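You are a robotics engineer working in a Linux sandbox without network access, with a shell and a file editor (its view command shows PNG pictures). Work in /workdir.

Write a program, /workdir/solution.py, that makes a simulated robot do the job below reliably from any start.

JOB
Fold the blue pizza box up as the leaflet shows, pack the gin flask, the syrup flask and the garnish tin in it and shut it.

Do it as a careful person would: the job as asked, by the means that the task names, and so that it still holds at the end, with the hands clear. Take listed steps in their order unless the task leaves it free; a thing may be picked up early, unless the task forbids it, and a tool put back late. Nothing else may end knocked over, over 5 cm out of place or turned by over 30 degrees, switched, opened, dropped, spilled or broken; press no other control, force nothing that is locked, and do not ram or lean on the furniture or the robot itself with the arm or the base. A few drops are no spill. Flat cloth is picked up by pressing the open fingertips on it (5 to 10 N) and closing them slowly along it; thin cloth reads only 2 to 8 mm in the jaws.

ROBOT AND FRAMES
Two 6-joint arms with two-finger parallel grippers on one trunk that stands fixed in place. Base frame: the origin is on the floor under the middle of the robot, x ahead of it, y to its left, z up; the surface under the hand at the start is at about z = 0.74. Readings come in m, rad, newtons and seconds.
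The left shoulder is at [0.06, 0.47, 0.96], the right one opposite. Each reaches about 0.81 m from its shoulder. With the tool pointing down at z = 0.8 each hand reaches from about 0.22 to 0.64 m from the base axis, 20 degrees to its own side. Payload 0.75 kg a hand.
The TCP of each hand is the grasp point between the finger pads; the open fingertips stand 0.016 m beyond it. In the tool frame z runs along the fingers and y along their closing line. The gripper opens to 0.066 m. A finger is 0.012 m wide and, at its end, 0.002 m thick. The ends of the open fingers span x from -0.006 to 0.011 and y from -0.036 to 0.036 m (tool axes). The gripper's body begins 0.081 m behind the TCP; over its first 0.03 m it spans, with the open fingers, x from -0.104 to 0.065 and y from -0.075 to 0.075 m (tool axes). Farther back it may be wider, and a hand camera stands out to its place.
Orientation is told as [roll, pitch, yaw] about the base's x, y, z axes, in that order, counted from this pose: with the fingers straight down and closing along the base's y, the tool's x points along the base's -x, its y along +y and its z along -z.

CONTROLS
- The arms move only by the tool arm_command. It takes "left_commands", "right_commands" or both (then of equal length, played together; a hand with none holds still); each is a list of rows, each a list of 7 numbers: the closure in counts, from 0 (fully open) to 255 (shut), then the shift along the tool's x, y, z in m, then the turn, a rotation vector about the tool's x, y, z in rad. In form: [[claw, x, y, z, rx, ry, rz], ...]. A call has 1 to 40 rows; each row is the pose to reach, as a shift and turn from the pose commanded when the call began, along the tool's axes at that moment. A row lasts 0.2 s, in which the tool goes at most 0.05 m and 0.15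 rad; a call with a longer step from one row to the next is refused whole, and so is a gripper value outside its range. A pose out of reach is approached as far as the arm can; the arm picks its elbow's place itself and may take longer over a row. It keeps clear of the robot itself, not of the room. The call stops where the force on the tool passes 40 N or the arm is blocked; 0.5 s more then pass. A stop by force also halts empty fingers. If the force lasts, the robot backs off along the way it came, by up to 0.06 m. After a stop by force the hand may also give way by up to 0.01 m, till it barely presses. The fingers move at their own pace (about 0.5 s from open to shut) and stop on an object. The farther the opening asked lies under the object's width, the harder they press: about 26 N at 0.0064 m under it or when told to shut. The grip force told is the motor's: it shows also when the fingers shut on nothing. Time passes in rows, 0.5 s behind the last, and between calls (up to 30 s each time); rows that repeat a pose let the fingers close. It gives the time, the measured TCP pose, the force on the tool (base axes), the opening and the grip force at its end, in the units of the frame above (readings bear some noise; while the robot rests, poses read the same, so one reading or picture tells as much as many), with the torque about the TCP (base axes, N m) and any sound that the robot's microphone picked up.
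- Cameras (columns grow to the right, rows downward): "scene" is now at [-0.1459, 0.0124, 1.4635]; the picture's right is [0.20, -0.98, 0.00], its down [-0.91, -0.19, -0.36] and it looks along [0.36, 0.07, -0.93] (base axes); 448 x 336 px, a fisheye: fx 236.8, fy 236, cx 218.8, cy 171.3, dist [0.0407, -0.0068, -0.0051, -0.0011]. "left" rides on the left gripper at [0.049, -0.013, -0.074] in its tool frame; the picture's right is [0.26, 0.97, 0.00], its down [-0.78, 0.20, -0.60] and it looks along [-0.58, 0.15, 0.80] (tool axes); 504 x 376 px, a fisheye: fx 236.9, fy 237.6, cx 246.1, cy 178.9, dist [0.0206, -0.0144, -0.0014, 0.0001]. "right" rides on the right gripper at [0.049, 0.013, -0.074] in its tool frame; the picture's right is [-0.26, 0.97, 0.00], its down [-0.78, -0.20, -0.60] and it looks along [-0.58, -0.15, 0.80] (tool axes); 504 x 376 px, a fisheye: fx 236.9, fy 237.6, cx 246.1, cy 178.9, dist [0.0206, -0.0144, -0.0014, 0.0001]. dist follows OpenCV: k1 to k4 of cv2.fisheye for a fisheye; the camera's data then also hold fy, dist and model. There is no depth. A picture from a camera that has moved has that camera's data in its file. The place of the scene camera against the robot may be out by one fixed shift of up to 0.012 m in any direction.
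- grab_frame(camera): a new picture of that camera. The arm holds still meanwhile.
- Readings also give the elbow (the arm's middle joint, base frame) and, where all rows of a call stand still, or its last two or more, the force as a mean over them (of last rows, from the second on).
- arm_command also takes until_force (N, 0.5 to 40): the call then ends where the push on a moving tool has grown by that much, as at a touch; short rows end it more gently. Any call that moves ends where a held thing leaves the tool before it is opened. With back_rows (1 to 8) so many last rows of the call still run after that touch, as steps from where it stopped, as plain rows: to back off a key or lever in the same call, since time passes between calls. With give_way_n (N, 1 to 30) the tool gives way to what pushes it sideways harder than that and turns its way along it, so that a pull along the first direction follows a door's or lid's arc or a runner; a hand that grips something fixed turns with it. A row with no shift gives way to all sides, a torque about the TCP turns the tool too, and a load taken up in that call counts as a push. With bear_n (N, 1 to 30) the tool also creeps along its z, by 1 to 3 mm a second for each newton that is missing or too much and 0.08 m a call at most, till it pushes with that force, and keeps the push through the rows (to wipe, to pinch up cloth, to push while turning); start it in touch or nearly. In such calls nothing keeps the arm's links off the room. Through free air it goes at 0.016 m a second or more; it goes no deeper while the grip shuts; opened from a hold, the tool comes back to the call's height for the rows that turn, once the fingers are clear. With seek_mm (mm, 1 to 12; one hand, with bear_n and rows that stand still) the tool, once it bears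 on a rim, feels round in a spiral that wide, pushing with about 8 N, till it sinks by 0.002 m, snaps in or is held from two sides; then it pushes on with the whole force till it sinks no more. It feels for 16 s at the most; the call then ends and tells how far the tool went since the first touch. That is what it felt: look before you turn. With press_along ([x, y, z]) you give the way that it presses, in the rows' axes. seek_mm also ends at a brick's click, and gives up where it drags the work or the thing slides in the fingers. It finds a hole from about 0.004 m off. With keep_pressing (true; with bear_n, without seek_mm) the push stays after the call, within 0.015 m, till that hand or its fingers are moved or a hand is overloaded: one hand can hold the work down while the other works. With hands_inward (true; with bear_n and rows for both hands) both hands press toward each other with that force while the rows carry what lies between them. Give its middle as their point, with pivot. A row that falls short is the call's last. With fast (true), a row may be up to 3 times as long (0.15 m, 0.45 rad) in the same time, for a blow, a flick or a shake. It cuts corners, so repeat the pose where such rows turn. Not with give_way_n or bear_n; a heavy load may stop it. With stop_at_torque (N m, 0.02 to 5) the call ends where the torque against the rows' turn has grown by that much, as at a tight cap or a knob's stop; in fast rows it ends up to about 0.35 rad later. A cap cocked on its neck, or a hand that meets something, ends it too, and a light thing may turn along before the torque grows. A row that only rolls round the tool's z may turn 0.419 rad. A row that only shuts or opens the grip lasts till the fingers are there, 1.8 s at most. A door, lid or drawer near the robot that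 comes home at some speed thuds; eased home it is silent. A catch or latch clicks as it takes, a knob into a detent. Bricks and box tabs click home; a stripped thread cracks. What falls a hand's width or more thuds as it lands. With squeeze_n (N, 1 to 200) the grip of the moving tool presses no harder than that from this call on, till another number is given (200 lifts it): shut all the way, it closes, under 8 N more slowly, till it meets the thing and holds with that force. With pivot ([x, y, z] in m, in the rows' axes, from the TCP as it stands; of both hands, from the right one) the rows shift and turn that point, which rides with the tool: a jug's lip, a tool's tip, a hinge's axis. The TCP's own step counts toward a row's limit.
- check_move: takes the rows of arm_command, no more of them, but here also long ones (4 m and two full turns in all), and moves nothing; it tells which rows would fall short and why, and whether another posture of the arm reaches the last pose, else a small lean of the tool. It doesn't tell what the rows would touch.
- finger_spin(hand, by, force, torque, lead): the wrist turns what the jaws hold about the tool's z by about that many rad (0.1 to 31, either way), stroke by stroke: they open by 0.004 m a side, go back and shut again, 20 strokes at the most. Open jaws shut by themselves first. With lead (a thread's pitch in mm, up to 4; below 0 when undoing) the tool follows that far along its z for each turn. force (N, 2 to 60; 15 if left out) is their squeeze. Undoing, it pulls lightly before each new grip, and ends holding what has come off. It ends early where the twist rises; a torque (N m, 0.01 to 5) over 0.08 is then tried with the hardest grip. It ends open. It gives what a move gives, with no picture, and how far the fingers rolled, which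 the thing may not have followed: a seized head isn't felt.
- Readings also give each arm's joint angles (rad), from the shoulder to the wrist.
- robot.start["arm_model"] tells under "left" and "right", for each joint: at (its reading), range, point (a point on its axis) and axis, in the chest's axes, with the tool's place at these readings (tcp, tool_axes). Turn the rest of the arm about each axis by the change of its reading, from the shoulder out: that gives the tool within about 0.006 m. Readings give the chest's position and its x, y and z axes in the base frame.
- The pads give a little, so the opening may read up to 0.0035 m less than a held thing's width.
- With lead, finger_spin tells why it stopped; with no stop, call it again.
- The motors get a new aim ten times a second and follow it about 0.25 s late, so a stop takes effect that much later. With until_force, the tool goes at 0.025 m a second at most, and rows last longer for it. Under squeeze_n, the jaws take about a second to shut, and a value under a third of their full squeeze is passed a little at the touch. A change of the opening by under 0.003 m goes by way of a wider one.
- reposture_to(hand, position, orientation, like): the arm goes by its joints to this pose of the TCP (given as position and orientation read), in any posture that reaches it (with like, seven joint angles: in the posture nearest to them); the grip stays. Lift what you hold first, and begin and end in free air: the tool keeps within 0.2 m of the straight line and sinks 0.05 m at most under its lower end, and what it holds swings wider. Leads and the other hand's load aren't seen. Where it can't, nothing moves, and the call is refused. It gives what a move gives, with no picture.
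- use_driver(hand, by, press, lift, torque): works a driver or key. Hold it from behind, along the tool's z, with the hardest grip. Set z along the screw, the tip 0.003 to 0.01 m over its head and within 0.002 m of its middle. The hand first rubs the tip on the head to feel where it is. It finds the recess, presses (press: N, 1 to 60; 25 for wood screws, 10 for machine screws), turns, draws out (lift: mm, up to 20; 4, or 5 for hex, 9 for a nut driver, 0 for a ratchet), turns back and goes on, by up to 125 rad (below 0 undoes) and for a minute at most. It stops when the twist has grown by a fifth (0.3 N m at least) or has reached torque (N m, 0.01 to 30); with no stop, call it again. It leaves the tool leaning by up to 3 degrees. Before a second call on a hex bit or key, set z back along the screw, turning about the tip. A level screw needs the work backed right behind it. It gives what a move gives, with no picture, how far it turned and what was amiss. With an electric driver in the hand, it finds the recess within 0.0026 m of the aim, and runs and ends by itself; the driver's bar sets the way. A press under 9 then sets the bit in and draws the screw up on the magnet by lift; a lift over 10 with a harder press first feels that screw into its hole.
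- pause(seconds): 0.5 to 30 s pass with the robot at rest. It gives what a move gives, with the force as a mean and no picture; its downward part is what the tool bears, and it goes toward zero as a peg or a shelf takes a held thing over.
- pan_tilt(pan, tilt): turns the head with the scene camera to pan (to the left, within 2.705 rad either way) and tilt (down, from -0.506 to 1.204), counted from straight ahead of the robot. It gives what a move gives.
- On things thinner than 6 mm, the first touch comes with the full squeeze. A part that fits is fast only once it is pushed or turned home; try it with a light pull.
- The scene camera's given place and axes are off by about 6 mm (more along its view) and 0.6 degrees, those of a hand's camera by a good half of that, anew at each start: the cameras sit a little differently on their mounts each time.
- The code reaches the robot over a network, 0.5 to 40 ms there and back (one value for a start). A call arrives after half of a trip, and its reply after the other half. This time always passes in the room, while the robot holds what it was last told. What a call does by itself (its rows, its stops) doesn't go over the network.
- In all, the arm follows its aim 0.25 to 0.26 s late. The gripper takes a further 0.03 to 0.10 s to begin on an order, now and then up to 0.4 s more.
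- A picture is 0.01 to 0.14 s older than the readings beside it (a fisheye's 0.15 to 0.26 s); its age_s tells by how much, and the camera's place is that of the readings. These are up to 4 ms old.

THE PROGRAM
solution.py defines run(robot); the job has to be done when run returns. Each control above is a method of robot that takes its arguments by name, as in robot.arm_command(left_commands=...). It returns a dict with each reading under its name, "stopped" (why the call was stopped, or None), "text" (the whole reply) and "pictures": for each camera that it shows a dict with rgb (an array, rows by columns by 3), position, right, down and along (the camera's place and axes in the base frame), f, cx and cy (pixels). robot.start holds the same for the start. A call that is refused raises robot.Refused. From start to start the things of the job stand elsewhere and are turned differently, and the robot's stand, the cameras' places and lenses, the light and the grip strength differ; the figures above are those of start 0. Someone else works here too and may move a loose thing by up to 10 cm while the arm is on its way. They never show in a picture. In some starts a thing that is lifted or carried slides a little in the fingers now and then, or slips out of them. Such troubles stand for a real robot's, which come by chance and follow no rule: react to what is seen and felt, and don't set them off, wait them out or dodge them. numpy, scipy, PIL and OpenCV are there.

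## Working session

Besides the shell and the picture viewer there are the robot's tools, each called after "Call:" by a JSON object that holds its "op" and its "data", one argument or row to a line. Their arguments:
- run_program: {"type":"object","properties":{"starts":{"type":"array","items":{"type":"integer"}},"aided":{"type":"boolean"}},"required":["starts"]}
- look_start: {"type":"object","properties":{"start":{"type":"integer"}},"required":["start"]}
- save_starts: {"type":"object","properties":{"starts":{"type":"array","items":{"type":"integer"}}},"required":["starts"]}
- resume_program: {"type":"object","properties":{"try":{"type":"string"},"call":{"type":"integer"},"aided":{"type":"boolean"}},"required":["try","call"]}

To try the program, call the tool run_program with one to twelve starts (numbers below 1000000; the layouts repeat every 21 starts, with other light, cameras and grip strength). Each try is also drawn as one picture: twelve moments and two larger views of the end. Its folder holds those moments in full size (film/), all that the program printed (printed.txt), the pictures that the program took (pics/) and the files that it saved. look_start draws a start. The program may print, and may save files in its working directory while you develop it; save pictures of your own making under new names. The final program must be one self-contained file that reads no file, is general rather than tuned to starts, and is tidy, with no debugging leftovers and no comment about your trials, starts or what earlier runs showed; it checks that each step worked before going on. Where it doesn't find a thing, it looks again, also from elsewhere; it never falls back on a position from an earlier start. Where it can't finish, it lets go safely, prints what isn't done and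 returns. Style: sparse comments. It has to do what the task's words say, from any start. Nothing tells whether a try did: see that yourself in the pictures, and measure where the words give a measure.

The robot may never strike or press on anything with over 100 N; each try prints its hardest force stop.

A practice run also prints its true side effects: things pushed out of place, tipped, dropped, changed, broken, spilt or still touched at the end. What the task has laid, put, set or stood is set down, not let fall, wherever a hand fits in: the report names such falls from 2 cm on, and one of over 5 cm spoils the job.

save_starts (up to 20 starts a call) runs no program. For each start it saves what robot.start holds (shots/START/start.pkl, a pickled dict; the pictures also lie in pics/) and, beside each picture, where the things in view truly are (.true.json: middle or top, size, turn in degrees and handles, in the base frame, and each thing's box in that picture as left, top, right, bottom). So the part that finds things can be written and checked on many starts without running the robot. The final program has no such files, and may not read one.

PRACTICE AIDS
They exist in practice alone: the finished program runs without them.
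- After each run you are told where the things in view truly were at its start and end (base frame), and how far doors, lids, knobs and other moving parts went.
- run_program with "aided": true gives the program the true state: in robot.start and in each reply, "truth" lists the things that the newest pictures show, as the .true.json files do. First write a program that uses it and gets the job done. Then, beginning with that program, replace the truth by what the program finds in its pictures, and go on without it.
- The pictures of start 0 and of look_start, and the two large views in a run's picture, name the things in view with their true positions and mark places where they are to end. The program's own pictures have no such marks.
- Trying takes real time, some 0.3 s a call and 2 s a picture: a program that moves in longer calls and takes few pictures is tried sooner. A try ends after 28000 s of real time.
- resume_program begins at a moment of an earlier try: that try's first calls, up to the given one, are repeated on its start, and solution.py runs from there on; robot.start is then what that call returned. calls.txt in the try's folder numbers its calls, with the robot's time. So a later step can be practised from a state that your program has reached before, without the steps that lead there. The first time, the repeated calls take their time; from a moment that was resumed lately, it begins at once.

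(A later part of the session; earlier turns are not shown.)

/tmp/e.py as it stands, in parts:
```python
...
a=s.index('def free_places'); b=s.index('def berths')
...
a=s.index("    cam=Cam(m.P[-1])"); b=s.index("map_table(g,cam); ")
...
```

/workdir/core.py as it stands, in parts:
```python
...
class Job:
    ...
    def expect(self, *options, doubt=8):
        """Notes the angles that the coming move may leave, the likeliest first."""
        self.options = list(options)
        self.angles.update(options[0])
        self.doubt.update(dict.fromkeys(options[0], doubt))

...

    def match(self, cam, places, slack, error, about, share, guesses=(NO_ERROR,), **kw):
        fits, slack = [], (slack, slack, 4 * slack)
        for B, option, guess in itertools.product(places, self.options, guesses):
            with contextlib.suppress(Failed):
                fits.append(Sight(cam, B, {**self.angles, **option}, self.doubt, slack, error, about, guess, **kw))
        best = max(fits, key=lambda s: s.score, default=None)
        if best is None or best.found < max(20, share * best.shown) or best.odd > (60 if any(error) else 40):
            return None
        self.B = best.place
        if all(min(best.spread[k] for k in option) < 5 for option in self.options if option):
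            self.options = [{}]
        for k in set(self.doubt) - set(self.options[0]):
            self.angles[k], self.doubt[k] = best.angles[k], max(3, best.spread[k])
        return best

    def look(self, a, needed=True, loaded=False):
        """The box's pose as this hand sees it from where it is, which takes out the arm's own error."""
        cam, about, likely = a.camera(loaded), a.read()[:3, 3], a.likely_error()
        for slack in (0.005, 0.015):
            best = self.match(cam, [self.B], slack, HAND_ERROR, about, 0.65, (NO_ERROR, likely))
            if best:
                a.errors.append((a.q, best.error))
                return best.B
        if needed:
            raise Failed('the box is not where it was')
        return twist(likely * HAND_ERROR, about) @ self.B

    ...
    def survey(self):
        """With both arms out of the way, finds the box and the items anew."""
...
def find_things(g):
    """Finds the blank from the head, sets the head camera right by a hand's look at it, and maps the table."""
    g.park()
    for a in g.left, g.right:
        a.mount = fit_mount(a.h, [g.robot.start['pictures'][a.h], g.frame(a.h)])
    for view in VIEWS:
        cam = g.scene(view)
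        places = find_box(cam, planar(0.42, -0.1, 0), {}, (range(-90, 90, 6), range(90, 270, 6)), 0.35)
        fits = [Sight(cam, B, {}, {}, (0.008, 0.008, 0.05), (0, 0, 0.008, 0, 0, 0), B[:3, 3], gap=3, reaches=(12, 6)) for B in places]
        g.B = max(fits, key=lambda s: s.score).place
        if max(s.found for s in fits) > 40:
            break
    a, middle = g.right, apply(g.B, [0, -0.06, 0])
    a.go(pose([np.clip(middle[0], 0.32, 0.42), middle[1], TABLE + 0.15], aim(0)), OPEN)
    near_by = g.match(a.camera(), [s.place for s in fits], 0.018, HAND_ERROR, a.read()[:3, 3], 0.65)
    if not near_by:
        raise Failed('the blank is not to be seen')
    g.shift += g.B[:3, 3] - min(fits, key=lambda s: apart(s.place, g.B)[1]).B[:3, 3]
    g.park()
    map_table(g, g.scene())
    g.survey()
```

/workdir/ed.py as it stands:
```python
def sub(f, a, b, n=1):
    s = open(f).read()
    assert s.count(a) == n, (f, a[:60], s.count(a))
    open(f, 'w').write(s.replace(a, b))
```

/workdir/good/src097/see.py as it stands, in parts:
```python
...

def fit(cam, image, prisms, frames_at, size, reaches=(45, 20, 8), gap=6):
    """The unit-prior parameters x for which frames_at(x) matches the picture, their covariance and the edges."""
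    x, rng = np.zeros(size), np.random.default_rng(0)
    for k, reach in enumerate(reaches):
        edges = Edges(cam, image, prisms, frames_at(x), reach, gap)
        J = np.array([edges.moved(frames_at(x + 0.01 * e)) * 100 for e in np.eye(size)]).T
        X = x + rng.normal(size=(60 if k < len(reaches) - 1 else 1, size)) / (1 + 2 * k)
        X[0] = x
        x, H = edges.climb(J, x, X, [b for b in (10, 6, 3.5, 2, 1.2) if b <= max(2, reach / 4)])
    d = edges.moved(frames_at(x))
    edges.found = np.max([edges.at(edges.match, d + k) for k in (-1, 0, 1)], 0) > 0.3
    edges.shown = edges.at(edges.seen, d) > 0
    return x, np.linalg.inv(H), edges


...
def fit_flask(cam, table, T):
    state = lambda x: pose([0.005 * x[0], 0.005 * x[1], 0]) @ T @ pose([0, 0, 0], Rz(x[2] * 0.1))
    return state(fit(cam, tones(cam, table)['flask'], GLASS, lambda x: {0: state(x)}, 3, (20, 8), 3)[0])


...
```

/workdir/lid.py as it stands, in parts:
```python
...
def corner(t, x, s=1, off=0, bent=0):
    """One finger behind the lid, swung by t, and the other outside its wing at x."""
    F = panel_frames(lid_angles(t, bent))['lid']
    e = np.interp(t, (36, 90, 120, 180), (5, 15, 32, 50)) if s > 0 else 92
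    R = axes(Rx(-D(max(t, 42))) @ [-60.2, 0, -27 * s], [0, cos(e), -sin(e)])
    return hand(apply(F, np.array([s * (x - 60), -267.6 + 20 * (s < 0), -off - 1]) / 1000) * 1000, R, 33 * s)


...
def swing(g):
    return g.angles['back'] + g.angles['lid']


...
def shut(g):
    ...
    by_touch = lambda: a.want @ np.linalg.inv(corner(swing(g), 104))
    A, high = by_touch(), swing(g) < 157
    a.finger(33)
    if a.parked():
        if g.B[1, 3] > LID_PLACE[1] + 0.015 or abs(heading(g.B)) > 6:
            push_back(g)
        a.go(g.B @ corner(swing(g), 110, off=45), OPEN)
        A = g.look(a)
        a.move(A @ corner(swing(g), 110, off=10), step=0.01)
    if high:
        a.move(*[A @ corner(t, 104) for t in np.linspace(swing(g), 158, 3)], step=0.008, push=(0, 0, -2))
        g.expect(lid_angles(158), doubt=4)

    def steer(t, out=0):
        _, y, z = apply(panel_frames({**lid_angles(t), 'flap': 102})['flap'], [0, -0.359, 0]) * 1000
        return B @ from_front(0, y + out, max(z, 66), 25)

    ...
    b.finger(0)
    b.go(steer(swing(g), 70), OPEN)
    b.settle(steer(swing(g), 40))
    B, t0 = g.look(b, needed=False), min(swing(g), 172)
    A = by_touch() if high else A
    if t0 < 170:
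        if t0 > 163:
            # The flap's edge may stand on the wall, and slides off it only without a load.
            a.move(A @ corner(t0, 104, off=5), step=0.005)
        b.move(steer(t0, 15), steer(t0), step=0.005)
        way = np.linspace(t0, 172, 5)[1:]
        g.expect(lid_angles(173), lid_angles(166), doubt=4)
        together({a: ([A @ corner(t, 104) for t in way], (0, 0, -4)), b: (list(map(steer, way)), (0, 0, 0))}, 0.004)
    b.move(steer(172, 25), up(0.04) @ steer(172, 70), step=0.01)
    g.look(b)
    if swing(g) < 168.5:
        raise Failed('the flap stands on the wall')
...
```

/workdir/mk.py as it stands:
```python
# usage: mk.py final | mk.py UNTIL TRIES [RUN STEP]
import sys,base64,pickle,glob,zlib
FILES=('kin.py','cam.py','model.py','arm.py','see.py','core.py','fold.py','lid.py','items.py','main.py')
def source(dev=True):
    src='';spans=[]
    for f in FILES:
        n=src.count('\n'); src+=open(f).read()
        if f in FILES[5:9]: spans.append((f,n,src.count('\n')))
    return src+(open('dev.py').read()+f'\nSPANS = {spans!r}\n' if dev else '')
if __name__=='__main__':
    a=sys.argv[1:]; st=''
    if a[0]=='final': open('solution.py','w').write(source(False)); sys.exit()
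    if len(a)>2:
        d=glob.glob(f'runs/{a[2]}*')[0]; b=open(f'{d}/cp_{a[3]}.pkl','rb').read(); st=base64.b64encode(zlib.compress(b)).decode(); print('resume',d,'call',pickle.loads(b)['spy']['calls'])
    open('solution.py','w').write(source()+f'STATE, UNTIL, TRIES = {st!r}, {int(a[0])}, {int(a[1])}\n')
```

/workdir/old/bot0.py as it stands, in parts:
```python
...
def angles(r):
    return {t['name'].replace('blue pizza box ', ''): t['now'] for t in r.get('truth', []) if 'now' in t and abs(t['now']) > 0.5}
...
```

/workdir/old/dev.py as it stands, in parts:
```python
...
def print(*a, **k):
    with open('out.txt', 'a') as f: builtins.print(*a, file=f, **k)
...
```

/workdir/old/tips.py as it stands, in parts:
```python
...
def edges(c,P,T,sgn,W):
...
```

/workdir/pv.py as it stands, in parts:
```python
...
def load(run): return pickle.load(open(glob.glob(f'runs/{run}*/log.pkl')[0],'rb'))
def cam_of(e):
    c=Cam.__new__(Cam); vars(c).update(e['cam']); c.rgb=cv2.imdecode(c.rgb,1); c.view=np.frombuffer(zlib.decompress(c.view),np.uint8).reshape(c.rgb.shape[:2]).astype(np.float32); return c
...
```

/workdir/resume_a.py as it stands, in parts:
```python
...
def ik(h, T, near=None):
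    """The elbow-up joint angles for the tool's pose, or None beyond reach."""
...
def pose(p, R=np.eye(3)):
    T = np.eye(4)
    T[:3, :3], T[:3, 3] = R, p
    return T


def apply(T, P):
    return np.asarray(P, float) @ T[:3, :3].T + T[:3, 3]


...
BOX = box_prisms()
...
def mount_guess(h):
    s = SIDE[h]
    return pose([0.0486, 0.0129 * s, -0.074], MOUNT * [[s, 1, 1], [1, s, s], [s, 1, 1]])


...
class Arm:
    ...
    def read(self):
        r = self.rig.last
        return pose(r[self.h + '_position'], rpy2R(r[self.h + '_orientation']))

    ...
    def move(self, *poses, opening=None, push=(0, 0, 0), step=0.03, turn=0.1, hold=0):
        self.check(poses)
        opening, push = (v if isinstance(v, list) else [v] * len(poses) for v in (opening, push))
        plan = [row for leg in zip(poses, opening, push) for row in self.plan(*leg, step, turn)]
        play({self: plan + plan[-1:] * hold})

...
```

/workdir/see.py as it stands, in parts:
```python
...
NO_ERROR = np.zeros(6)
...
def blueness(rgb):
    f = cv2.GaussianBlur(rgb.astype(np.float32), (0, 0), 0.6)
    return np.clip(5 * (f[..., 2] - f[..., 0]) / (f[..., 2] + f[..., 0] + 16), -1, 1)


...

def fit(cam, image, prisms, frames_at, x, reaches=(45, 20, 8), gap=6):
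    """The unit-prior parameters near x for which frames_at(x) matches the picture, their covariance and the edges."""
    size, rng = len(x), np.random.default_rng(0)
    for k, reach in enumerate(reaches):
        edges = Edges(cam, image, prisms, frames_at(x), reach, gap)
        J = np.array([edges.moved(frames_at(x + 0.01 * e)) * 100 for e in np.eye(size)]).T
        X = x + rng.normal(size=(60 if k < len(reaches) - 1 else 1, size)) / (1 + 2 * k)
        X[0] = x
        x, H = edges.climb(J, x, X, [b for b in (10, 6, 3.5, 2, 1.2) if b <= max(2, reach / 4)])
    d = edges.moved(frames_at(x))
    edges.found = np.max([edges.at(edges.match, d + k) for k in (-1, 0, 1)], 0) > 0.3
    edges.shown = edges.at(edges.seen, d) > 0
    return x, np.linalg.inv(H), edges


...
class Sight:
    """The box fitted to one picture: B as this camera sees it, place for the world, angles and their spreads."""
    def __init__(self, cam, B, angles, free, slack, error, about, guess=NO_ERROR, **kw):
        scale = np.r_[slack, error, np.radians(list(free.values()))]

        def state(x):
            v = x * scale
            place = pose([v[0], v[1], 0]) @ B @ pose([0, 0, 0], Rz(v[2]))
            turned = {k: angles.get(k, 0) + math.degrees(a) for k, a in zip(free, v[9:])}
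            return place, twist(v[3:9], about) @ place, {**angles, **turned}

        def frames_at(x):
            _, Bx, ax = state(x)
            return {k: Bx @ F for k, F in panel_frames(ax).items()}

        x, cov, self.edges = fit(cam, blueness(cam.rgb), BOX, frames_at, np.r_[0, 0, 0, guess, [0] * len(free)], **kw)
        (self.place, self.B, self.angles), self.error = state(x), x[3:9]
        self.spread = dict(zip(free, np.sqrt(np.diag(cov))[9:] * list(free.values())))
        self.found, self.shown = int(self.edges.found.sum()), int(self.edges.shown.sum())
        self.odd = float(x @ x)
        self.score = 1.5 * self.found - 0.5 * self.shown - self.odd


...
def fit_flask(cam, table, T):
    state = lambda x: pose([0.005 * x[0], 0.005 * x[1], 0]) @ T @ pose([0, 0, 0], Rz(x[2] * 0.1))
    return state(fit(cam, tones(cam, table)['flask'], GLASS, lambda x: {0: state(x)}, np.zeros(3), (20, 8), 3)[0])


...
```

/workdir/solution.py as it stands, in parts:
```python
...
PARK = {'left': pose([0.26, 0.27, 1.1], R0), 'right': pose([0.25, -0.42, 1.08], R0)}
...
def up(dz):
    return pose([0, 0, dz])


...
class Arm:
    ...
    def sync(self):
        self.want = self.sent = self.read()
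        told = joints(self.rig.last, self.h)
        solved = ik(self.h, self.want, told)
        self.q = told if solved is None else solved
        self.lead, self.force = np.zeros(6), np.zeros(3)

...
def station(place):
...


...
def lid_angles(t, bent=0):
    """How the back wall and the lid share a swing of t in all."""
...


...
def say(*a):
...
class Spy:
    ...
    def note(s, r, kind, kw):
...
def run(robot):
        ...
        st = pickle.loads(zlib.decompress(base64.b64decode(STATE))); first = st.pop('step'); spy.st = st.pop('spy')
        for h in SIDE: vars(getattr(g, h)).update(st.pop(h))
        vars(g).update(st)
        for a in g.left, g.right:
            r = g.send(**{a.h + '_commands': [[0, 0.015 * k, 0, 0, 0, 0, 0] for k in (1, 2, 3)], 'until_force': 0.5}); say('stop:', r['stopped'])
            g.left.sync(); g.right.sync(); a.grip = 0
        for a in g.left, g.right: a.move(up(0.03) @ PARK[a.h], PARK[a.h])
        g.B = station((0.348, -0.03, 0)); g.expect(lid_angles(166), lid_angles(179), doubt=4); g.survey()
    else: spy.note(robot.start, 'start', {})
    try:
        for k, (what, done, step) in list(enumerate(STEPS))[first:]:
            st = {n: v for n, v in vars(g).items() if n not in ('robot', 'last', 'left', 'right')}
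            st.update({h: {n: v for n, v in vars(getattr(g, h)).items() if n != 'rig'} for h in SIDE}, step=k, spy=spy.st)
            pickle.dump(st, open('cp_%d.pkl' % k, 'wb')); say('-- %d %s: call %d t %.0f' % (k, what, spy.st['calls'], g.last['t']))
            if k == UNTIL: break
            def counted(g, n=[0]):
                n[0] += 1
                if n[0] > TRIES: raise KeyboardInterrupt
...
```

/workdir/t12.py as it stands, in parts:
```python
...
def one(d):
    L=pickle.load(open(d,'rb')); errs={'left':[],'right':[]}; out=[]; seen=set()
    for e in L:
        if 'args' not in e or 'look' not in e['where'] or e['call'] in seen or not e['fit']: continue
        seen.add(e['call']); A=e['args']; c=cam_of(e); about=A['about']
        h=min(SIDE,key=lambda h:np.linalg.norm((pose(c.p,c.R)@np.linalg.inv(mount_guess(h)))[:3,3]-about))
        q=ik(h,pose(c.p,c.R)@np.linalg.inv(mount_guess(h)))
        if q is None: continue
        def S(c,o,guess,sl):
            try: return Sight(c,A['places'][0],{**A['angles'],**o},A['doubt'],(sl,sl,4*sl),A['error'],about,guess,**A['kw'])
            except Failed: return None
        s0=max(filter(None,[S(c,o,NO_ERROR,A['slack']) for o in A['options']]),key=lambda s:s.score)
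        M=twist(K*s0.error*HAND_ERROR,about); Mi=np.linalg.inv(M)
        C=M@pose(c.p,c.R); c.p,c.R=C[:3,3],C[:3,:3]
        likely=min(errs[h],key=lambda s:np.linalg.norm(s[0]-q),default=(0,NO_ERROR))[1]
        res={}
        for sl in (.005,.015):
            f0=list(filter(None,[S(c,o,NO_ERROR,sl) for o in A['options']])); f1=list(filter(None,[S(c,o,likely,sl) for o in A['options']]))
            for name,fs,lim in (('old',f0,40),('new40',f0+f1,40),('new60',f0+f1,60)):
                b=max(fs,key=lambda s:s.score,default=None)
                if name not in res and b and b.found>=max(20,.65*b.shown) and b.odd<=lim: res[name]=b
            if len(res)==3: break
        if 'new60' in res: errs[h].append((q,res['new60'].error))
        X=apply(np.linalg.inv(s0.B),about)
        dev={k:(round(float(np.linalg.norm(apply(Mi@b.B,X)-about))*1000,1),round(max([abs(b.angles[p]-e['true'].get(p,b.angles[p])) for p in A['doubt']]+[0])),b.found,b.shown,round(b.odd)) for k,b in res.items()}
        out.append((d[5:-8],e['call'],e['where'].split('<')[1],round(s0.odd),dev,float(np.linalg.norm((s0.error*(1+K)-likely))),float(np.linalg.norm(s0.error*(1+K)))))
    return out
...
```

Call:
{"op": "resume_program", "data": {
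  "try": "097_start2023",
  "call": 565,
  "aided": true
}}

```text
start 2023: the program ran to its end; ended at 1520 s after 235 calls; force stops 2, the hardest at 44 N; side effects: none; picture: runs/099_start2023/film.png
truly, at the start (base frame, m): blue pizza box middle [0.445, -0.097, 0.741], turned -167.0 degrees; gin flask middle [0.304, 0.135, 0.751], turned 140.0 degrees; blue pizza box inside top [0.445, -0.099, 0.743], turned -167.0 degrees; syrup flask middle [0.336, 0.238, 0.751], turned 76.0 degrees; garnish tin middle [0.448, 0.203, 0.752], turned 19.0 degrees; blue pizza box inner wall middle [0.404, 0.077, 0.741], turned to 0.0 degrees (shut 90.0, open 0.0); blue pizza box right front ear middle [0.303, -0.005, 0.741], turned to -0.0 degrees (shut 90.0, open 0.0); blue pizza box right side middle [0.331, -0.124, 0.741], turned to 0.0 degrees (shut 90.0, open 0.0); blue pizza box wall top middle [0.411, 0.05, 0.741], turned to -0.0 degrees (shut 90.0, open 0.0); blue pizza box front wall middle [0.417, 0.022, 0.741], turned to -0.0 degrees (shut 90.0, open 0.0); blue pizza box left front ear middle [0.531, 0.048, 0.741], turned to -0.0 degrees (shut 90.0, open 0.0); blue pizza box right back ear middle [0.359, -0.243, 0.741], turned to 0.0 degrees (shut 90.0, open 0.0); siphon spout middle [0.492, 0.48, 0.778], turned -90.0 degrees; blue pizza box back wall middle [0.473, -0.217, 0.741], turned to -0.0 degrees (shut 90.0, open 0.0); riser tube middle [0.49, 0.58, 0.831], turned -90.0 degrees; blue pizza box left side middle [0.559, -0.071, 0.741], turned to 0.0 degrees (shut 90.0, open 0.0)
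truly, at the end (base frame, m): blue pizza box middle [0.362, -0.028, 0.741], turned -179.0 degrees; blue pizza box inside top [0.362, -0.03, 0.743], turned -179.0 degrees; blue pizza box wall top middle [0.36, 0.065, 0.792], turned to 94.8 degrees (shut 90.0, open 0.0); blue pizza box front wall middle [0.36, 0.069, 0.767], turned to 89.5 degrees (shut 90.0, open 0.0); blue pizza box inner wall middle [0.36, 0.061, 0.767], turned to 84.3 degrees (shut 90.0, open 0.0); siphon spout middle [0.492, 0.48, 0.778], turned -90.0 degrees
truly, parts that move: blue pizza box inner wall turns from 90 (shut) to 0 (open) degrees: 0 at the start, 0 to 109.4 on the way, 84.3 at the end; blue pizza box right front ear turns from 90 (shut) to 0 (open) degrees: -0 at the start, -59.7 to 143.6 on the way, 89.6 at the end; blue pizza box right side turns from 90 (shut) to 0 (open) degrees: 0 at the start, 0 to 155.2 on the way, 89.8 at the end; blue pizza box wall top turns from 90 (shut) to 0 (open) degrees: -0 at the start, -0.2 to 98.4 on the way, 94.8 at the end; blue pizza box front wall turns from 90 (shut) to 0 (open) degrees: -0 at the start, -3.1 to 90.5 on the way, 89.5 at the end; blue pizza box left front ear turns from 90 (shut) to 0 (open) degrees: -0 at the start, -75.6 to 145 on the way, 89.6 at the end; blue pizza box right back ear turns from 90 (shut) to 0 (open) degrees: 0 at the start, -59.7 to 155.4 on the way, 89.4 at the end; blue pizza box back wall turns from 90 (shut) to 0 (open) degrees: -0 at the start, -2.7 to 90.6 on the way, 88.1 at the end
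Could not shut the lid this time: the flap stands on the wall.
Could not shut the lid this time: the flap stands on the wall.
Could not shut the lid this time: the flap stands on the wall.
Could not shut the lid this time: the flap stands on the wall.
Could not shut the lid this time: the flap stands on the wall.
```

```bash
cd /workdir; sed -E 's/look:[0-9]+<//; s/ (gin|syr|gar)=[^ ]*//g; s/ o66 f[0-9.]+//g' runs/099_start2023/out.txt | grep -v "park:\|items #\|survey:11[0-9] l" | cut -c1-190 | head -120; tail -3 runs/099_start2023/out.txt | cut -c1-200
```

```text
#537  l[-93 257 348] inner=84 top=95 lid=81 flap=89 box=363,-12,4,0 !stopped in row 1 (left hand): the force on the tool changed by as much as was asked; the commanded pose now lies on the r
stop: stopped in row 1 (left hand): the force on the tool changed by as much as was asked; the commanded pose now lies on the row's line, as far along as the tool got
#538  r[-151 -373 328] !stopped in row 1 (right hand): the force on the tool changed by as much as was asked; the commanded pose now lies on the row's line, as far along as the tool go
stop: stopped in row 1 (right hand): the force on the tool changed by as much as was asked; the commanded pose now lies on the row's line, as far along as the tool got
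#539  l[-89 255 349]
#540  r[-142 -369 330] e--=89
   see #541 watch:102<survey:107 234/234 odd5 local[4 -2 0] world[4 -2] -1 back:90(90) lid:79(81) w+:95(88) flap:94(89)
-- 19 shut the lid: call 556 t 1113
#557 push_back:220<shut:239 l[9 155 70]
#558 push_back:221<shut:239 l[8 126 45]
#559 push_back:221<shut:239 l[4 128 41]
#560 push_back:221<shut:239 l[4 127 49]
#561 push_back:221<shut:239 l[5 127 44]
   see #563 push_back:222 203/199 odd39 local[-21 2 -14] world[-9 0] -0 w+:97(88)
#564 push_back:225<shut:239 l[-16 104 11] box=361,-35,1,0
#565 push_back:226<shut:239 l[-15 134 30]
   see #567 push_back:228 167/166 odd27 local[-20 4 -14] world[-15 2] -1 w+:97(88)
#568 shut:240 r[38 8 120] back=86
   see #570 shut:241 139/140 odd7 local[0 0 -3] world[-8 1] -1 w+:97(88)
#571 shut:242 r[51 11 87]
#572 shut:253 l[-1 154 75]
#573 shut:254 l[-3 125 71]
#574 shut:254 l[-6 125 70]
#575 shut:254 l[-7 124 75]
#576 shut:254 l[-7 125 71]
   see #578 shut:255 150/152 odd39 local[-23 1 -18] world[-17 1] -1 w+:97(88)
#579 shut:260 r[52 12 83] lid=79 flap=91
#580 shut:261 l[-25 90 44]
#581 shut:264 l[-24 90 44] o65 f0.1 r[53 14 82] lid=76 flap=95
#582 shut:265 l[-21 156 90]
   see #584 shut:266 176/181 odd31 local[-24 4 -17] world[-23 1] -1 back:89(86) lid:78(76) w+:97(88) flap:86(95)
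   FAILED shut:268 the flap stands on the wall
#585 let_go:127 r[52 14 83] box=361,-32,1,0
#586 let_go:128 r[62 -19 97] lid=79 flap=92
#587 let_go:127 l[-21 157 91]
#588 let_go:128 l[-15 244 138]
   see #593 watch:102<survey:107 201/202 odd0 local[4 -1 0] world[4 -2] -1 w+:97(88) flap:86(92)
#604 survey:116 back=88
#609 shut:240 r[57 6 116]
   see #611 shut:241 142/143 odd2 local[0 -1 0] world[2 -1] -1 w+:97(88) flap:86(92)
#612 shut:242 r[52 13 87]
#613 shut:253 l[2 153 65]
#614 shut:254 l[2 123 65]
#615 shut:254 l[3 123 64]
#616 shut:254 l[4 123 65]
#617 shut:254 l[5 123 70]
   see #619 shut:255 98/146 odd23 local[-11 18 -6] world[-5 8] -1 w+:97(88) flap:87(92)
#620 shut:265 l[-7 174 105]
   see #622 shut:266 156/166 odd38 local[-19 2 -17] world[-14 5] -1 w+:96(88) flap:85(92)
   FAILED shut:268 the flap stands on the wall
#623 let_go:127 r[51 14 90]
#624 let_go:128 r[70 -23 119]
#625 let_go:127 l[-8 175 106]
#626 let_go:128 l[-5 262 152]
   see #631 watch:102<survey:107 202/203 odd0 local[4 -1 0] world[4 -2] -1 w+:96(88) flap:84(92)
#647 shut:240 r[56 6 116]
   see #649 shut:241 141/143 odd2 local[0 -1 0] world[2 -1] -1 w+:96(88) flap:84(92)
#650 shut:242 r[52 13 87]
#651 shut:253 l[4 154 68]
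#652 shut:254 l[4 124 69]
#653 shut:254 l[3 123 65]
   see #655 shut:255 109/153 odd26 local[-11 19 -5] world[-5 9] -1 w+:96(88) flap:85(92)
#656 shut:265 l[-7 175 105]
   see #658 shut:266 167/173 odd39 local[-17 3 -17] world[-14 6] -1 w+:95(88) flap:83(92)
   FAILED shut:268 the flap stands on the wall
#659 let_go:127 r[50 14 89]
#660 let_go:128 r[69 -22 119]
#661 let_go:127 l[-8 175 106]
#662 let_go:128 l[-6 263 153]
   see #667 watch:102<survey:107 200/201 odd0 local[4 -1 0] world[4 -2] -1 w+:95(88) flap:83(92)
#683 shut:240 r[57 7 116]
   see #685 shut:241 141/141 odd2 local[0 0 0] world[2 -1] -1 w+:95(88) flap:83(92)
#686 shut:242 r[52 14 87]
#687 shut:253 l[3 153 66]
#688 shut:254 l[3 123 66]
   see #690 shut:255 108/151 odd24 local[-10 20 -5] world[-5 10] -1 w+:95(88) flap:84(92)
#691 shut:265 l[-7 175 104]
   see #693 shut:266 162/172 odd41 local[-17 3 -17] world[-13 6] -1 w+:94(88) flap:82(92)
   FAILED shut:268 the flap stands on the wall
#694 let_go:127 r[52 16 90]
#695 let_go:128 r[69 -22 119]
#696 let_go:127 l[-8 176 104]
#697 let_go:128 l[-6 264 151]
   see #702 watch:102<survey:107 189/190 odd1 local[4 -2 0] world[4 -2] -1 w+:94(88) flap:82(92)
#718 shut:240 r[57 7 114]
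   see #720 shut:241 139/142 odd2 local[0 0 1] world[2 0] -0 w+:94(88) flap:82(92)
#721 shut:242 r[52 14 88]
#722 shut:253 l[3 154 66]
#723 shut:254 l[3 124 66]
   see #725 shut:255 NO MATCH
   see #725 shut:255 104/151 odd12 local[-6 26 -2] world[-10 24] -3 w+:94(88) flap:82(92)
#726 shut:265 l[-2 181 107]
   see #728 shut:266 137/155 odd37 local[-24 5 -14] world[-20 15] -2 w+:94(88) w-:93(88) flap:81(92)
   FAILED shut:268 the flap stands on the wall
#729 let_go:127 r[51 15 89]
#730 let_go:128 r[70 -21 119]
#731 let_go:127 l[-3 182 108]
#732 let_go:128 l[0 270 152]
   see #737 watch:102<survey:107 190/191 odd1 local[4 -1 0] world[4 -1] -1 w+:94(88) w-:93(88) flap:81(92)
#753 shut:240 r[57 8 115]
   see #755 shut:241 143/143 odd2 local[0 1 0] world[2 0] -1 w+:94(88) w-:93(88) flap:81(92)
#756 shut:242 r[52 14 88]
#757 shut:253 l[3 154 66]
#758 shut:254 l[3 124 66]
   see #760 shut:255 NO MATCH
   see #760 shut:255 105/146 odd12 local[-2 30 -1] world[-7 28] -3 lid:84(79) w+:94(88) w-:93(88) flap:82(92)
#761 shut:265 l[1 184 108]
   see #763 shut:266 158/182 odd54 local[-31 14 -19] world[-20 21] -1 lid:85(79) w+:95(88) w-:93(88) flap:82(92)
#764 shut:270 r[50 17 53] lid=92 flap=102 box=362,-28,1,0
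#766 shut:272 r[48 16 129]
   see #768 shut:273 124/124 odd38 local[-21 -2 -15] world[-24 7] -1 back:90(88) lid:91(92) w+:95(88) w-:93(88) flap:82(102)
-- DONE t 1520
END inner=84 e-+=90 s-=90 top=95 front=90 e++=90 e--=89 back=88 s+=90 w-=88 lid=92 flap=102 e+-=89 w+=88
#770 park:49<shut:274 r[-122 -361 328] o66 f0.0
-- DONE t 1520
END inner=84 e-+=90 s-=90 top=95 front=90 e++=90 e--=89 back=88 s+=90 w-=88 lid=92 flap=102 e+-=89 w+=88
```

```bash
cd /workdir && cat > e4.py <<'E'
from ed import sub
sub('see.py','''def fit(cam, image, prisms, frames_at, x, reaches=(45, 20, 8), gap=6):
    """The unit-prior parameters near x for which frames_at(x) matches the picture, their covariance and the edges."""
    size, rng = len(x), np.random.default_rng(0)
''','''def fit(cam, image, prisms, frames_at, size, reaches=(45, 20, 8), gap=6):
    """The unit-prior parameters x for which frames_at(x) matches the picture, their covariance and the edges."""
    x, rng = np.zeros(size), np.random.default_rng(0)
''')
sub('see.py',"lambda x: {0: state(x)}, np.zeros(3), (20, 8), 3)","lambda x: {0: state(x)}, 3, (20, 8), 3)")
sub('see.py','''        x, cov, self.edges = fit(cam, blueness(cam.rgb), BOX, frames_at, np.r_[0, 0, 0, guess, [0] * len(free)], **kw)
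''','''        start = np.r_[0, 0, 0, guess, [0] * len(free)]
        x, cov, self.edges = fit(cam, blueness(cam.rgb), BOX, lambda x: frames_at(start + x), len(scale), **kw)
        x = start + x
''')
sub('core.py','''                a.errors.append((a.q, best.error))
''','''                if best.found > 0.85 * best.shown:
                    a.errors.append((a.q, best.error))
''')
sub('lid.py',"a.move(A @ corner(t0, 104, off=5), step=0.005)","a.move(A @ corner(t0, 104, off=12), step=0.005)")
sub('lid.py',"a.move(A @ corner(swing(g), 110, off=10), step=0.01)","a.move(A @ corner(swing(g), 110, off=14), step=0.01)")
s=open('t12.py').read()
s=s.replace("if 'new60' in res: errs","if 'new60' in res and res['new60'].found>.85*res['new60'].shown: errs")
open('t12.py','w').write(s)
E
python3 e4.py; cat > t13.py <<'E'
from pv import *
L=load('099_start2023'); st=pickle.load(open('runs/098_start2023/cp_19.pkl','rb')); errs=list(st['left']['errors']); seen=set()
for e in L:
    if 'args' not in e or 'look' not in e['where'] or e['call'] in seen or ':241' in e['where']: continue
    seen.add(e['call']); A=e['args']; c=cam_of(e); about=A['about']
    q=ik('left',pose(c.p,c.R)@np.linalg.inv(mount_guess('left')),errs[-1][0])
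    likely=min(errs,key=lambda s:np.linalg.norm(s[0]-q))[1]
    fs=[Sight(c,A['places'][0],{**A['angles'],**o},A['doubt'],(.005,.005,.02),A['error'],about,gu) for o in A['options'] for gu in (NO_ERROR,likely)]
    b=max(fs,key=lambda s:s.score); X=apply(np.linalg.inv(b.B),about)
    if b.found>.85*b.shown: errs.append((q,b.error))
    print(e['call'],e['where'][-8:],['%d/%d o%.0f'%(s.found,s.shown,s.odd) for s in fs],np.round((about-apply(e['trueB'],X))*1000),'swing %.0f'%(b.angles['back']+b.angles['lid']),'true %.0f'%(e['true']['back']+e['true']['lid']))
E
python3 t13.py; time python3 t12.py 0 | head -40
```

```text
563 back:222 ['141/190 o19', '198/199 o42'] [-21.   1. -13.] swing 168 true 171
567 back:228 ['167/166 o27', '168/167 o35'] [-20.   4. -14.] swing 168 true 171
578 shut:255 ['87/155 o19', '149/151 o48'] [-22.   0. -18.] swing 167 true 167
584 shut:266 ['176/181 o31', '163/168 o43', '173/180 o30', '170/176 o40'] [-24.   4. -17.] swing 167 true 163
619 shut:255 ['79/153 o15', '135/137 o53'] [-22.  -1. -18.] swing 167 true 167
622 shut:266 ['156/166 o38', '157/162 o44'] [-19.   2. -17.] swing 167 true 167
655 shut:255 ['85/160 o17', '136/140 o55'] [-23.  -1. -18.] swing 167 true 167
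658 shut:266 ['160/167 o35', '163/169 o43'] [-19.   3. -16.] swing 167 true 167
690 shut:255 ['85/159 o17', '137/140 o57'] [-23.  -1. -18.] swing 167 true 167
693 shut:266 ['162/172 o41', '157/167 o45'] [-17.   3. -17.] swing 167 true 167
725 shut:255 ['84/162 o16', '138/139 o56'] [-23.  -1. -18.] swing 167 true 167
728 shut:266 ['124/211 o7', '146/155 o50'] [-14.   4. -20.] swing 167 true 167
760 shut:255 ['82/160 o16', '136/136 o57'] [-22.  -1. -18.] swing 167 true 167
763 shut:266 ['120/210 o7', '141/153 o62'] [-12.   4. -22.] swing 167 true 167
768 shut:273 ['123/123 o38', '122/120 o51', '96/150 o24', '115/177 o51'] [-20.  -3. -16.] swing 180 true 180
556 looks; odd pct [ 3.    8.   21.45 24.  ] guess dist 1.360211983438274 vs 1.4589406568607375
old miss 0 off>4 0 angle>12 68
new40 miss 0 off>4 13 angle>12 67
new60 miss 0 off>4 13 angle>12 67
087_start21 71 fold_side:202 2 (0.0, 26, 87, 92, 2) (4.2, 26, 90, 96, 3)
087_start22 445 flatten_flap:117 3 (0.0, 6, 119, 123, 3) (3.9, 4, 158, 161, 5)
087_start22 472 flatten_flap:129 3 (0.0, 14, 169, 173, 3) (6.8, 3, 168, 171, 2)
087_start25 162 fold_side:219 4 (0.0, 15, 168, 168, 4) (4.1, 15, 173, 173, 3)
094_start2006 97 fold_side:210 1 (0.0, 23, 89, 93, 1) (4.4, 24, 90, 91, 2)
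094_start2006 410 flatten_flap:133 2 (0.0, 3, 165, 170, 2) (4.7, 20, 166, 171, 3)
094_start2006 514 tuck_wings:186 5 (0.0, 4, 154, 155, 5) (4.3, 5, 159, 161, 6)
094_start2011 353 fold_back:60 8 (0.0, 4, 124, 128, 8) (6.2, 4, 125, 129, 8)
094_start2011 423 flatten_flap:120 5 (0.0, 4, 123, 127, 5) (4.0, 3, 128, 132, 8)
094_start2011 432 flatten_flap:133 6 (0.0, 17, 167, 184, 6) (8.0, 3, 166, 170, 6)
094_start2011 548 tuck_wings:186 5 (0.0, 5, 155, 153, 5) (7.5, 7, 171, 169, 9)
095_start2002 549 tuck_wings:187 22 (0.0, 4, 147, 156, 22) (5.2, 2, 153, 159, 25)
095_start2006 188 take_wall:89 24 (0.0, 10, 111, 125, 24) (11.3, 3, 117, 115, 2)
095_start2006 410 fold_flap:97 4 (0.0, 4, 127, 132, 4) (5.5, 4, 128, 130, 5)
095_start2011 155 fold_side:227 6 (0.0, 14, 165, 169, 6) (3.9, 14, 166, 169, 4)
095_start2011 435 fold_flap:97 6 (0.0, 4, 124, 129, 6) (4.4, 4, 127, 131, 7)
real	1m31.530s
user	2m49.572s
sys	0m0.512s
```

```bash
cd /workdir && cat > e5.py <<'E'
from ed import sub
sub('see.py','''        x = start + x
        (self.place, self.B, self.angles), self.error = state(x), x[3:9]
''','''        self.odd, x = float(x @ x), start + x
        (self.place, self.B, self.angles), self.error = state(x), x[3:9]
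''')
sub('see.py','''        self.odd = float(x @ x)
        self.score = 1.5 * self.found - 0.5 * self.shown - self.odd
''','''        self.score = 1.5 * self.found - 0.5 * self.shown - float(x @ x)
''')
sub('core.py','''        for B, option, guess in itertools.product(places, self.options, guesses):
            with contextlib.suppress(Failed):
                fits.append(Sight(cam, B, {**self.angles, **option}, self.doubt, slack, error, about, guess, **kw))
        best = max(fits, key=lambda s: s.score, default=None)
''','''        for guess in guesses:
            for B, option in itertools.product(places, self.options):
                with contextlib.suppress(Failed):
                    fits.append(Sight(cam, B, {**self.angles, **option}, self.doubt, slack, error, about, guess, **kw))
            best = max(fits, key=lambda s: s.score, default=None)
            if best and best.found > 0.92 * best.shown:
                break
''')
E
python3 e5.py; grep -n "class Sight" -A26 see.py; python3 mk.py 99 8 098_start2023 19 && python3 - <<'E'
s=open('solution.py').read()
old="    else: spy.note(robot.start, 'start', {})\n"
new='''        for a in g.left, g.right:
            T = up(0.01) @ PARK[a.h]
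            g.last = spy.reposture_to(hand=a.h, position=list(map(float, T[:3, 3])), orientation=[0.0, 0.0, 0.0]); say('read', np.round((a.read()[:3, 3] - T[:3, 3]) * 1000))
            a.sync(); a.sent = T; a.grip = 0
        for a in g.left, g.right: a.move(up(0.03) @ PARK[a.h], PARK[a.h])
        g.B = station((0.348, -0.03, 0)); g.expect(lid_angles(166), lid_angles(179), doubt=4); g.survey()
'''+old
assert old in s
open('solution.py','w').write(s.replace(old,new).replace("99, 8\n","99, 3\n"))
E
tail -c 30 solution.py
```

```text
120:class Sight:
121-    """The box fitted to one picture: B as this camera sees it, place for the world, angles and their spreads."""
122-
123-    def __init__(self, cam, B, angles, free, slack, error, about, guess=NO_ERROR, **kw):
124-        scale = np.r_[slack, error, np.radians(list(free.values()))]
125-
126-        def state(x):
127-            v = x * scale
128-            place = pose([v[0], v[1], 0]) @ B @ pose([0, 0, 0], Rz(v[2]))
129-            turned = {k: angles.get(k, 0) + math.degrees(a) for k, a in zip(free, v[9:])}
130-            return place, twist(v[3:9], about) @ place, {**angles, **turned}
131-
132-        def frames_at(x):
133-            _, Bx, ax = state(x)
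134-            return {k: Bx @ F for k, F in panel_frames(ax).items()}
135-
136-        start = np.r_[0, 0, 0, guess, [0] * len(free)]
137-        x, cov, self.edges = fit(cam, blueness(cam.rgb), BOX, lambda x: frames_at(start + x), len(scale), **kw)
138-        self.odd, x = float(x @ x), start + x
139-        (self.place, self.B, self.angles), self.error = state(x), x[3:9]
140-        self.spread = dict(zip(free, np.sqrt(np.diag(cov))[9:] * list(free.values())))
141-        self.found, self.shown = int(self.edges.found.sum()), int(self.edges.shown.sum())
142-        self.score = 1.5 * self.found - 0.5 * self.shown - float(x @ x)
143-
144-
145-CELL = 0.003
146-GRID = np.stack(np.meshgrid(np.arange(0.1, 0.85, CELL), np.arange(-0.75, 0.48, CELL), indexing='ij'), -1)
resume runs/098_start2023 call 536
195TKu3t7N/ofcPewEA==', 99, 3
```

Call:
{"op": "resume_program", "data": {
  "try": "097_start2023",
  "call": 565,
  "aided": true
}}

```text
start 2023: the program ran to its end; ended at 1177 s after 54 calls; force stops 0; side effects: none; picture: runs/100_start2023/film.png
truly, at the start (base frame, m): blue pizza box middle [0.445, -0.097, 0.741], turned -167.0 degrees; gin flask middle [0.304, 0.135, 0.751], turned 140.0 degrees; blue pizza box inside top [0.445, -0.099, 0.743], turned -167.0 degrees; syrup flask middle [0.336, 0.238, 0.751], turned 76.0 degrees; garnish tin middle [0.448, 0.203, 0.752], turned 19.0 degrees; blue pizza box inner wall middle [0.404, 0.077, 0.741], turned to 0.0 degrees (shut 90.0, open 0.0); blue pizza box right front ear middle [0.303, -0.005, 0.741], turned to -0.0 degrees (shut 90.0, open 0.0); blue pizza box right side middle [0.331, -0.124, 0.741], turned to 0.0 degrees (shut 90.0, open 0.0); blue pizza box wall top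 middle [0.411, 0.05, 0.741], turned to -0.0 degrees (shut 90.0, open 0.0); blue pizza box front wall middle [0.417, 0.022, 0.741], turned to -0.0 degrees (shut 90.0, open 0.0); blue pizza box left front ear middle [0.531, 0.048, 0.741], turned to -0.0 degrees (shut 90.0, open 0.0); blue pizza box right back ear middle [0.359, -0.243, 0.741], turned to 0.0 degrees (shut 90.0, open 0.0); siphon spout middle [0.492, 0.48, 0.778], turned -90.0 degrees; blue pizza box back wall middle [0.473, -0.217, 0.741], turned to -0.0 degrees (shut 90.0, open 0.0); riser tube middle [0.49, 0.58, 0.831], turned -90.0 degrees; blue pizza box left side middle [0.559, -0.071, 0.741], turned to 0.0 degrees (shut 90.0, open 0.0)
truly, at the end (base frame, m): blue pizza box middle [0.36, -0.032, 0.741], turned -179.0 degrees; blue pizza box inside top [0.36, -0.033, 0.743], turned -179.0 degrees; blue pizza box wall top middle [0.358, 0.062, 0.792], turned to 94.8 degrees (shut 90.0, open 0.0); blue pizza box front wall middle [0.358, 0.065, 0.767], turned to 89.5 degrees (shut 90.0, open 0.0); blue pizza box inner wall middle [0.359, 0.058, 0.767], turned to 84.4 degrees (shut 90.0, open 0.0); siphon spout middle [0.492, 0.48, 0.778], turned -90.0 degrees; blue pizza box back wall middle [0.362, -0.128, 0.767], turned to 90.4 degrees (shut 90.0, open 0.0)
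truly, parts that move: blue pizza box inner wall turns from 90 (shut) to 0 (open) degrees: 0 at the start, 0 to 84.4 on the way, 84.4 at the end; blue pizza box right front ear turns from 90 (shut) to 0 (open) degrees: -0 at the start, -0 to -0 on the way, -0 at the end; blue pizza box right side turns from 90 (shut) to 0 (open) degrees: 0 at the start, 0 to 89.8 on the way, 89.8 at the end; blue pizza box wall top turns from 90 (shut) to 0 (open) degrees: -0 at the start, -0 to 94.9 on the way, 94.8 at the end; blue pizza box front wall turns from 90 (shut) to 0 (open) degrees: -0 at the start, -0 to 89.5 on the way, 89.5 at the end; blue pizza box left front ear turns from 90 (shut) to 0 (open) degrees: -0 at the start, -0 to -0 on the way, -0 at the end; blue pizza box right back ear turns from 90 (shut) to 0 (open) degrees: 0 at the start, 0 to 0 on the way, 0 at the end; blue pizza box back wall turns from 90 (shut) to 0 (open) degrees: -0 at the start, -0 to 90.4 on the way, 90.4 at the end
```

```bash
cd /workdir; sed -E 's/look:[0-9]+<//; s/ (gin|syr|gar)=[^ ]*//g; s/ o66 f[0-9.]+//g' runs/100_start2023/out.txt | grep -v "park:\|items #\|survey:11[0-9] l" | cut -c1-190 | head -80
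```

```text
#537  top=95 lid=81 flap=89 box=363,-12,4,0
read [-2.  1. -4.]
read [-3. -1. -4.]
#539  l[-89 254 345]
#540  r[-144 -369 326]
   see #541 watch:106<survey:111 232/232 odd5 local[4 -2 0] world[4 -2] -1 back:90(90) lid:79(81) w+:95(88) flap:94(89)
#555 survey:120
-- 19 shut the lid: call 556 t 1111
#557 push_back:220<shut:239 l[7 159 64]
#558 push_back:221<shut:239 l[6 129 39]
#559 push_back:221<shut:239 l[5 127 46]
   see #561 push_back:222 199/198 odd9 local[-20 2 -14] world[-3 -3] -1 w+:96(88)
#562 push_back:225<shut:239 l[-16 105 11] box=360,-32,1,0
#563 push_back:226<shut:239 l[-16 134 30]
   see #565 push_back:228 167/167 odd31 local[-18 4 -13] world[-11 0] -1 w+:96(88)
#566 shut:240 r[41 6 114]
   see #568 shut:241 136/136 odd5 local[1 -2 -3] world[-5 0] -1 w+:96(88)
#569 shut:242 r[50 8 85]
#570 shut:253 l[-3 154 70]
#571 shut:254 l[-3 124 70]
#572 shut:254 l[-3 123 70]
#573 shut:254 l[-5 123 75]
#574 shut:254 l[-6 123 70]
   see #576 shut:255 151/149 odd3 local[-21 1 -18] world[-5 -2] -1 w+:96(88)
#577 shut:260 r[49 8 83]
#578 shut:261 l[-25 88 43] flap=93
#579 shut:264 l[-24 88 43] r[45 14 55] lid=91
#580 shut:265 l[-18 157 89]
   see #582 shut:266 124/129 odd34 local[-19 0 -13] world[-14 -2] -1 back:94(86) lid:86(92) w+:96(88)
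#583 shut:270 r[49 22 53] F[-13 -11 22]
#585 shut:272 r[47 17 120]
   see #587 shut:273 153/153 odd31 local[-20 -1 -15] world[-20 -2] -2 back:90(86) lid:91(92) w+:96(88)
-- DONE t 1177
END inner=98 e-+=90 s-=90 top=95 front=90 e++=90 e--=92 back=86 s+=90 w-=88 lid=92 flap=94 e+-=89 w+=88
```

```bash
cd /workdir && python3 - <<'E'
from ed import sub
sub('core.py','''    def match(self, cam, places, slack, error, about, share, guesses=(NO_ERROR,), **kw):
''','''    def match(self, cam, places, slack, error, about, share, guesses=(NO_ERROR,), **kw):
        """Takes over the best fit of the box, if it is good enough; guesses are where to seek the camera's error."""
''')
E
python3 mk.py final && python3 -m pyflakes solution.py 2>&1 | head; python3 -c "import ast;ast.parse(open('solution.py').read())"; diff good/final_097.py solution.py | cut -c1-170; wc solution.py; cp solution.py good/final_101.py; mkdir -p good/src101; cp kin.py cam.py model.py arm.py see.py core.py fold.py lid.py items.py main.py dev.py good/src101/
```

```text
python3.13: No module named pyflakes
351c351
<         self.trim = np.zeros(6)
---
>         self.trim, self.errors = np.zeros(6), []
384a385,388
>     def likely_error(self):
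>         """The error of the readings that the camera showed in the nearest posture so far."""
>         return min(self.errors, key=lambda seen: np.linalg.norm(seen[0] - self.q), default=(0, NO_ERROR))[1]
> 
532a537
> NO_ERROR = np.zeros(6)
649c654
<     def __init__(self, cam, B, angles, free, slack, error, about, **kw):
---
>     def __init__(self, cam, B, angles, free, slack, error, about, guess=NO_ERROR, **kw):
662,663c667,670
<         x, cov, self.edges = fit(cam, blueness(cam.rgb), BOX, frames_at, len(scale), **kw)
<         self.place, self.B, self.angles = state(x)
---
>         start = np.r_[0, 0, 0, guess, [0] * len(free)]
>         x, cov, self.edges = fit(cam, blueness(cam.rgb), BOX, lambda x: frames_at(start + x), len(scale), **kw)
>         self.odd, x = float(x @ x), start + x
>         (self.place, self.B, self.angles), self.error = state(x), x[3:9]
666,667c673
<         self.odd = float(x @ x)
<         self.score = 1.5 * self.found - 0.5 * self.shown - self.odd
---
>         self.score = 1.5 * self.found - 0.5 * self.shown - float(x @ x)
901,907c907,917
<     def match(self, cam, places, slack, error, about, share, **kw):
<         fits = []
<         for B, option in itertools.product(places, self.options):
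<             with contextlib.suppress(Failed):
<                 fits.append(Sight(cam, B, {**self.angles, **option}, self.doubt, (slack, slack, 4 * slack), error, about, **kw))
<         best = max(fits, key=lambda s: s.score, default=None)
<         if best is None or best.found < max(20, share * best.shown) or best.odd > 40:
---
>     def match(self, cam, places, slack, error, about, share, guesses=(NO_ERROR,), **kw):
>         """Takes over the best fit of the box, if it is good enough; guesses are where to seek the camera's error."""
>         fits, slack = [], (slack, slack, 4 * slack)
>         for guess in guesses:
>             for B, option in itertools.product(places, self.options):
>                 with contextlib.suppress(Failed):
>                     fits.append(Sight(cam, B, {**self.angles, **option}, self.doubt, slack, error, about, guess, **kw))
>             best = max(fits, key=lambda s: s.score, default=None)
>             if best and best.found > 0.92 * best.shown:
>                 break
>         if best is None or best.found < max(20, share * best.shown) or best.odd > (60 if any(error) else 40):
918c928
<         cam = a.camera(loaded)
---
>         cam, about, likely = a.camera(loaded), a.read()[:3, 3], a.likely_error()
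920c930
<             best = self.match(cam, [self.B], slack, HAND_ERROR, a.read()[:3, 3], 0.65)
---
>             best = self.match(cam, [self.B], slack, HAND_ERROR, about, 0.65, (NO_ERROR, likely))
921a932,933
>                 if best.found > 0.85 * best.shown:
>                     a.errors.append((a.q, best.error))
925c937
<         return self.B
---
>         return twist(likely * HAND_ERROR, about) @ self.B
1590a1603,1617
> def push_back(g):
>     """The left fingertips push the tray square and back to the lid's working place."""
>     b, B = g.left, g.B
>     b.finger(0)
>     b.go(B @ from_front(0, 160, 70, 40), OPEN)
>     b.settle(B @ from_front(0, 130, 45, 40))
>     seen = g.look(b)
>     goal = station((g.B[0, 3], min(g.B[1, 3] - 0.006, LID_PLACE[1]), 0))
>     there = seen @ np.linalg.inv(g.B) @ goal
>     b.move(seen @ from_front(0, 112, 30, 40), there @ from_front(0, 98, 30, 40), step=0.005)
>     b.move(there @ from_front(0, 130, 45, 40), step=0.01)
>     g.B = goal
>     g.look(b)
> 
> 
1593a1621,1622
>     by_touch = lambda: a.want @ np.linalg.inv(corner(swing(g), 104))
>     A, high = by_touch(), swing(g) < 157
1595d1623
<     A = a.want @ np.linalg.inv(corner(143, 104))
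1596a1625,1626
>         if g.B[1, 3] > LID_PLACE[1] + 0.015 or abs(heading(g.B)) > 6:
>             push_back(g)
1599,1600c1629,1632
<         a.move(A @ corner(swing(g), 110, off=10), step=0.01)
<     t0 = np.clip(swing(g), 158, 168)
---
>         a.move(A @ corner(swing(g), 110, off=14), step=0.01)
>     if high:
>         a.move(*[A @ corner(t, 104) for t in np.linspace(swing(g), 158, 3)], step=0.008, push=(0, 0, -2))
>         g.expect(lid_angles(158), doubt=4)
1608,1617c1640,1656
<     a.move(*[A @ corner(t, 104) for t in np.linspace(swing(g), t0, 3)], step=0.008, push=(0, 0, -2))
<     g.expect(lid_angles(t0), doubt=4)
<     b.go(steer(t0, 70), OPEN)
<     b.settle(steer(t0, 40))
<     B = g.look(b, needed=False)
<     b.move(steer(t0, 15), steer(t0), step=0.005)
<     g.expect(lid_angles(179), lid_angles(166), doubt=4)
<     way = np.linspace(t0, 171, 5)[1:]
<     together({a: ([A @ corner(t, 104) for t in way], (0, 0, -4)), b: (list(map(steer, way)), (0, 0, 0))}, 0.004)
<     b.move(steer(171, 25), up(0.04) @ steer(171, 70), step=0.01)
---
>     b.go(steer(swing(g), 70), OPEN)
>     b.settle(steer(swing(g), 40))
>     B, t0 = g.look(b, needed=False), min(swing(g), 172)
>     A = by_touch() if high else A
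>     if t0 < 170:
>         if t0 > 163:
>             # The flap's edge may stand on the wall, and slides off it only without a load.
>             a.move(A @ corner(t0, 104, off=12), step=0.005)
>         b.move(steer(t0, 15), steer(t0), step=0.005)
>         way = np.linspace(t0, 172, 5)[1:]
>         g.expect(lid_angles(173), lid_angles(166), doubt=4)
>         together({a: ([A @ corner(t, 104) for t in way], (0, 0, -4)), b: (list(map(steer, way)), (0, 0, 0))}, 0.004)
>     b.move(steer(172, 25), up(0.04) @ steer(172, 70), step=0.01)
>     g.look(b)
>     if swing(g) < 168.5:
>         raise Failed('the flap stands on the wall')
>     g.expect(lid_angles(179), lid_angles(170), doubt=4)
1948c1987
<     ('shut the lid', lambda g: swing(g) > 178.5, shut),
---
>     ('shut the lid', lambda g: swing(g) > 178.5, lambda g: shut(g) if tucked(g) else tuck_wings(g)),
 2022 12280 86312 solution.py
```

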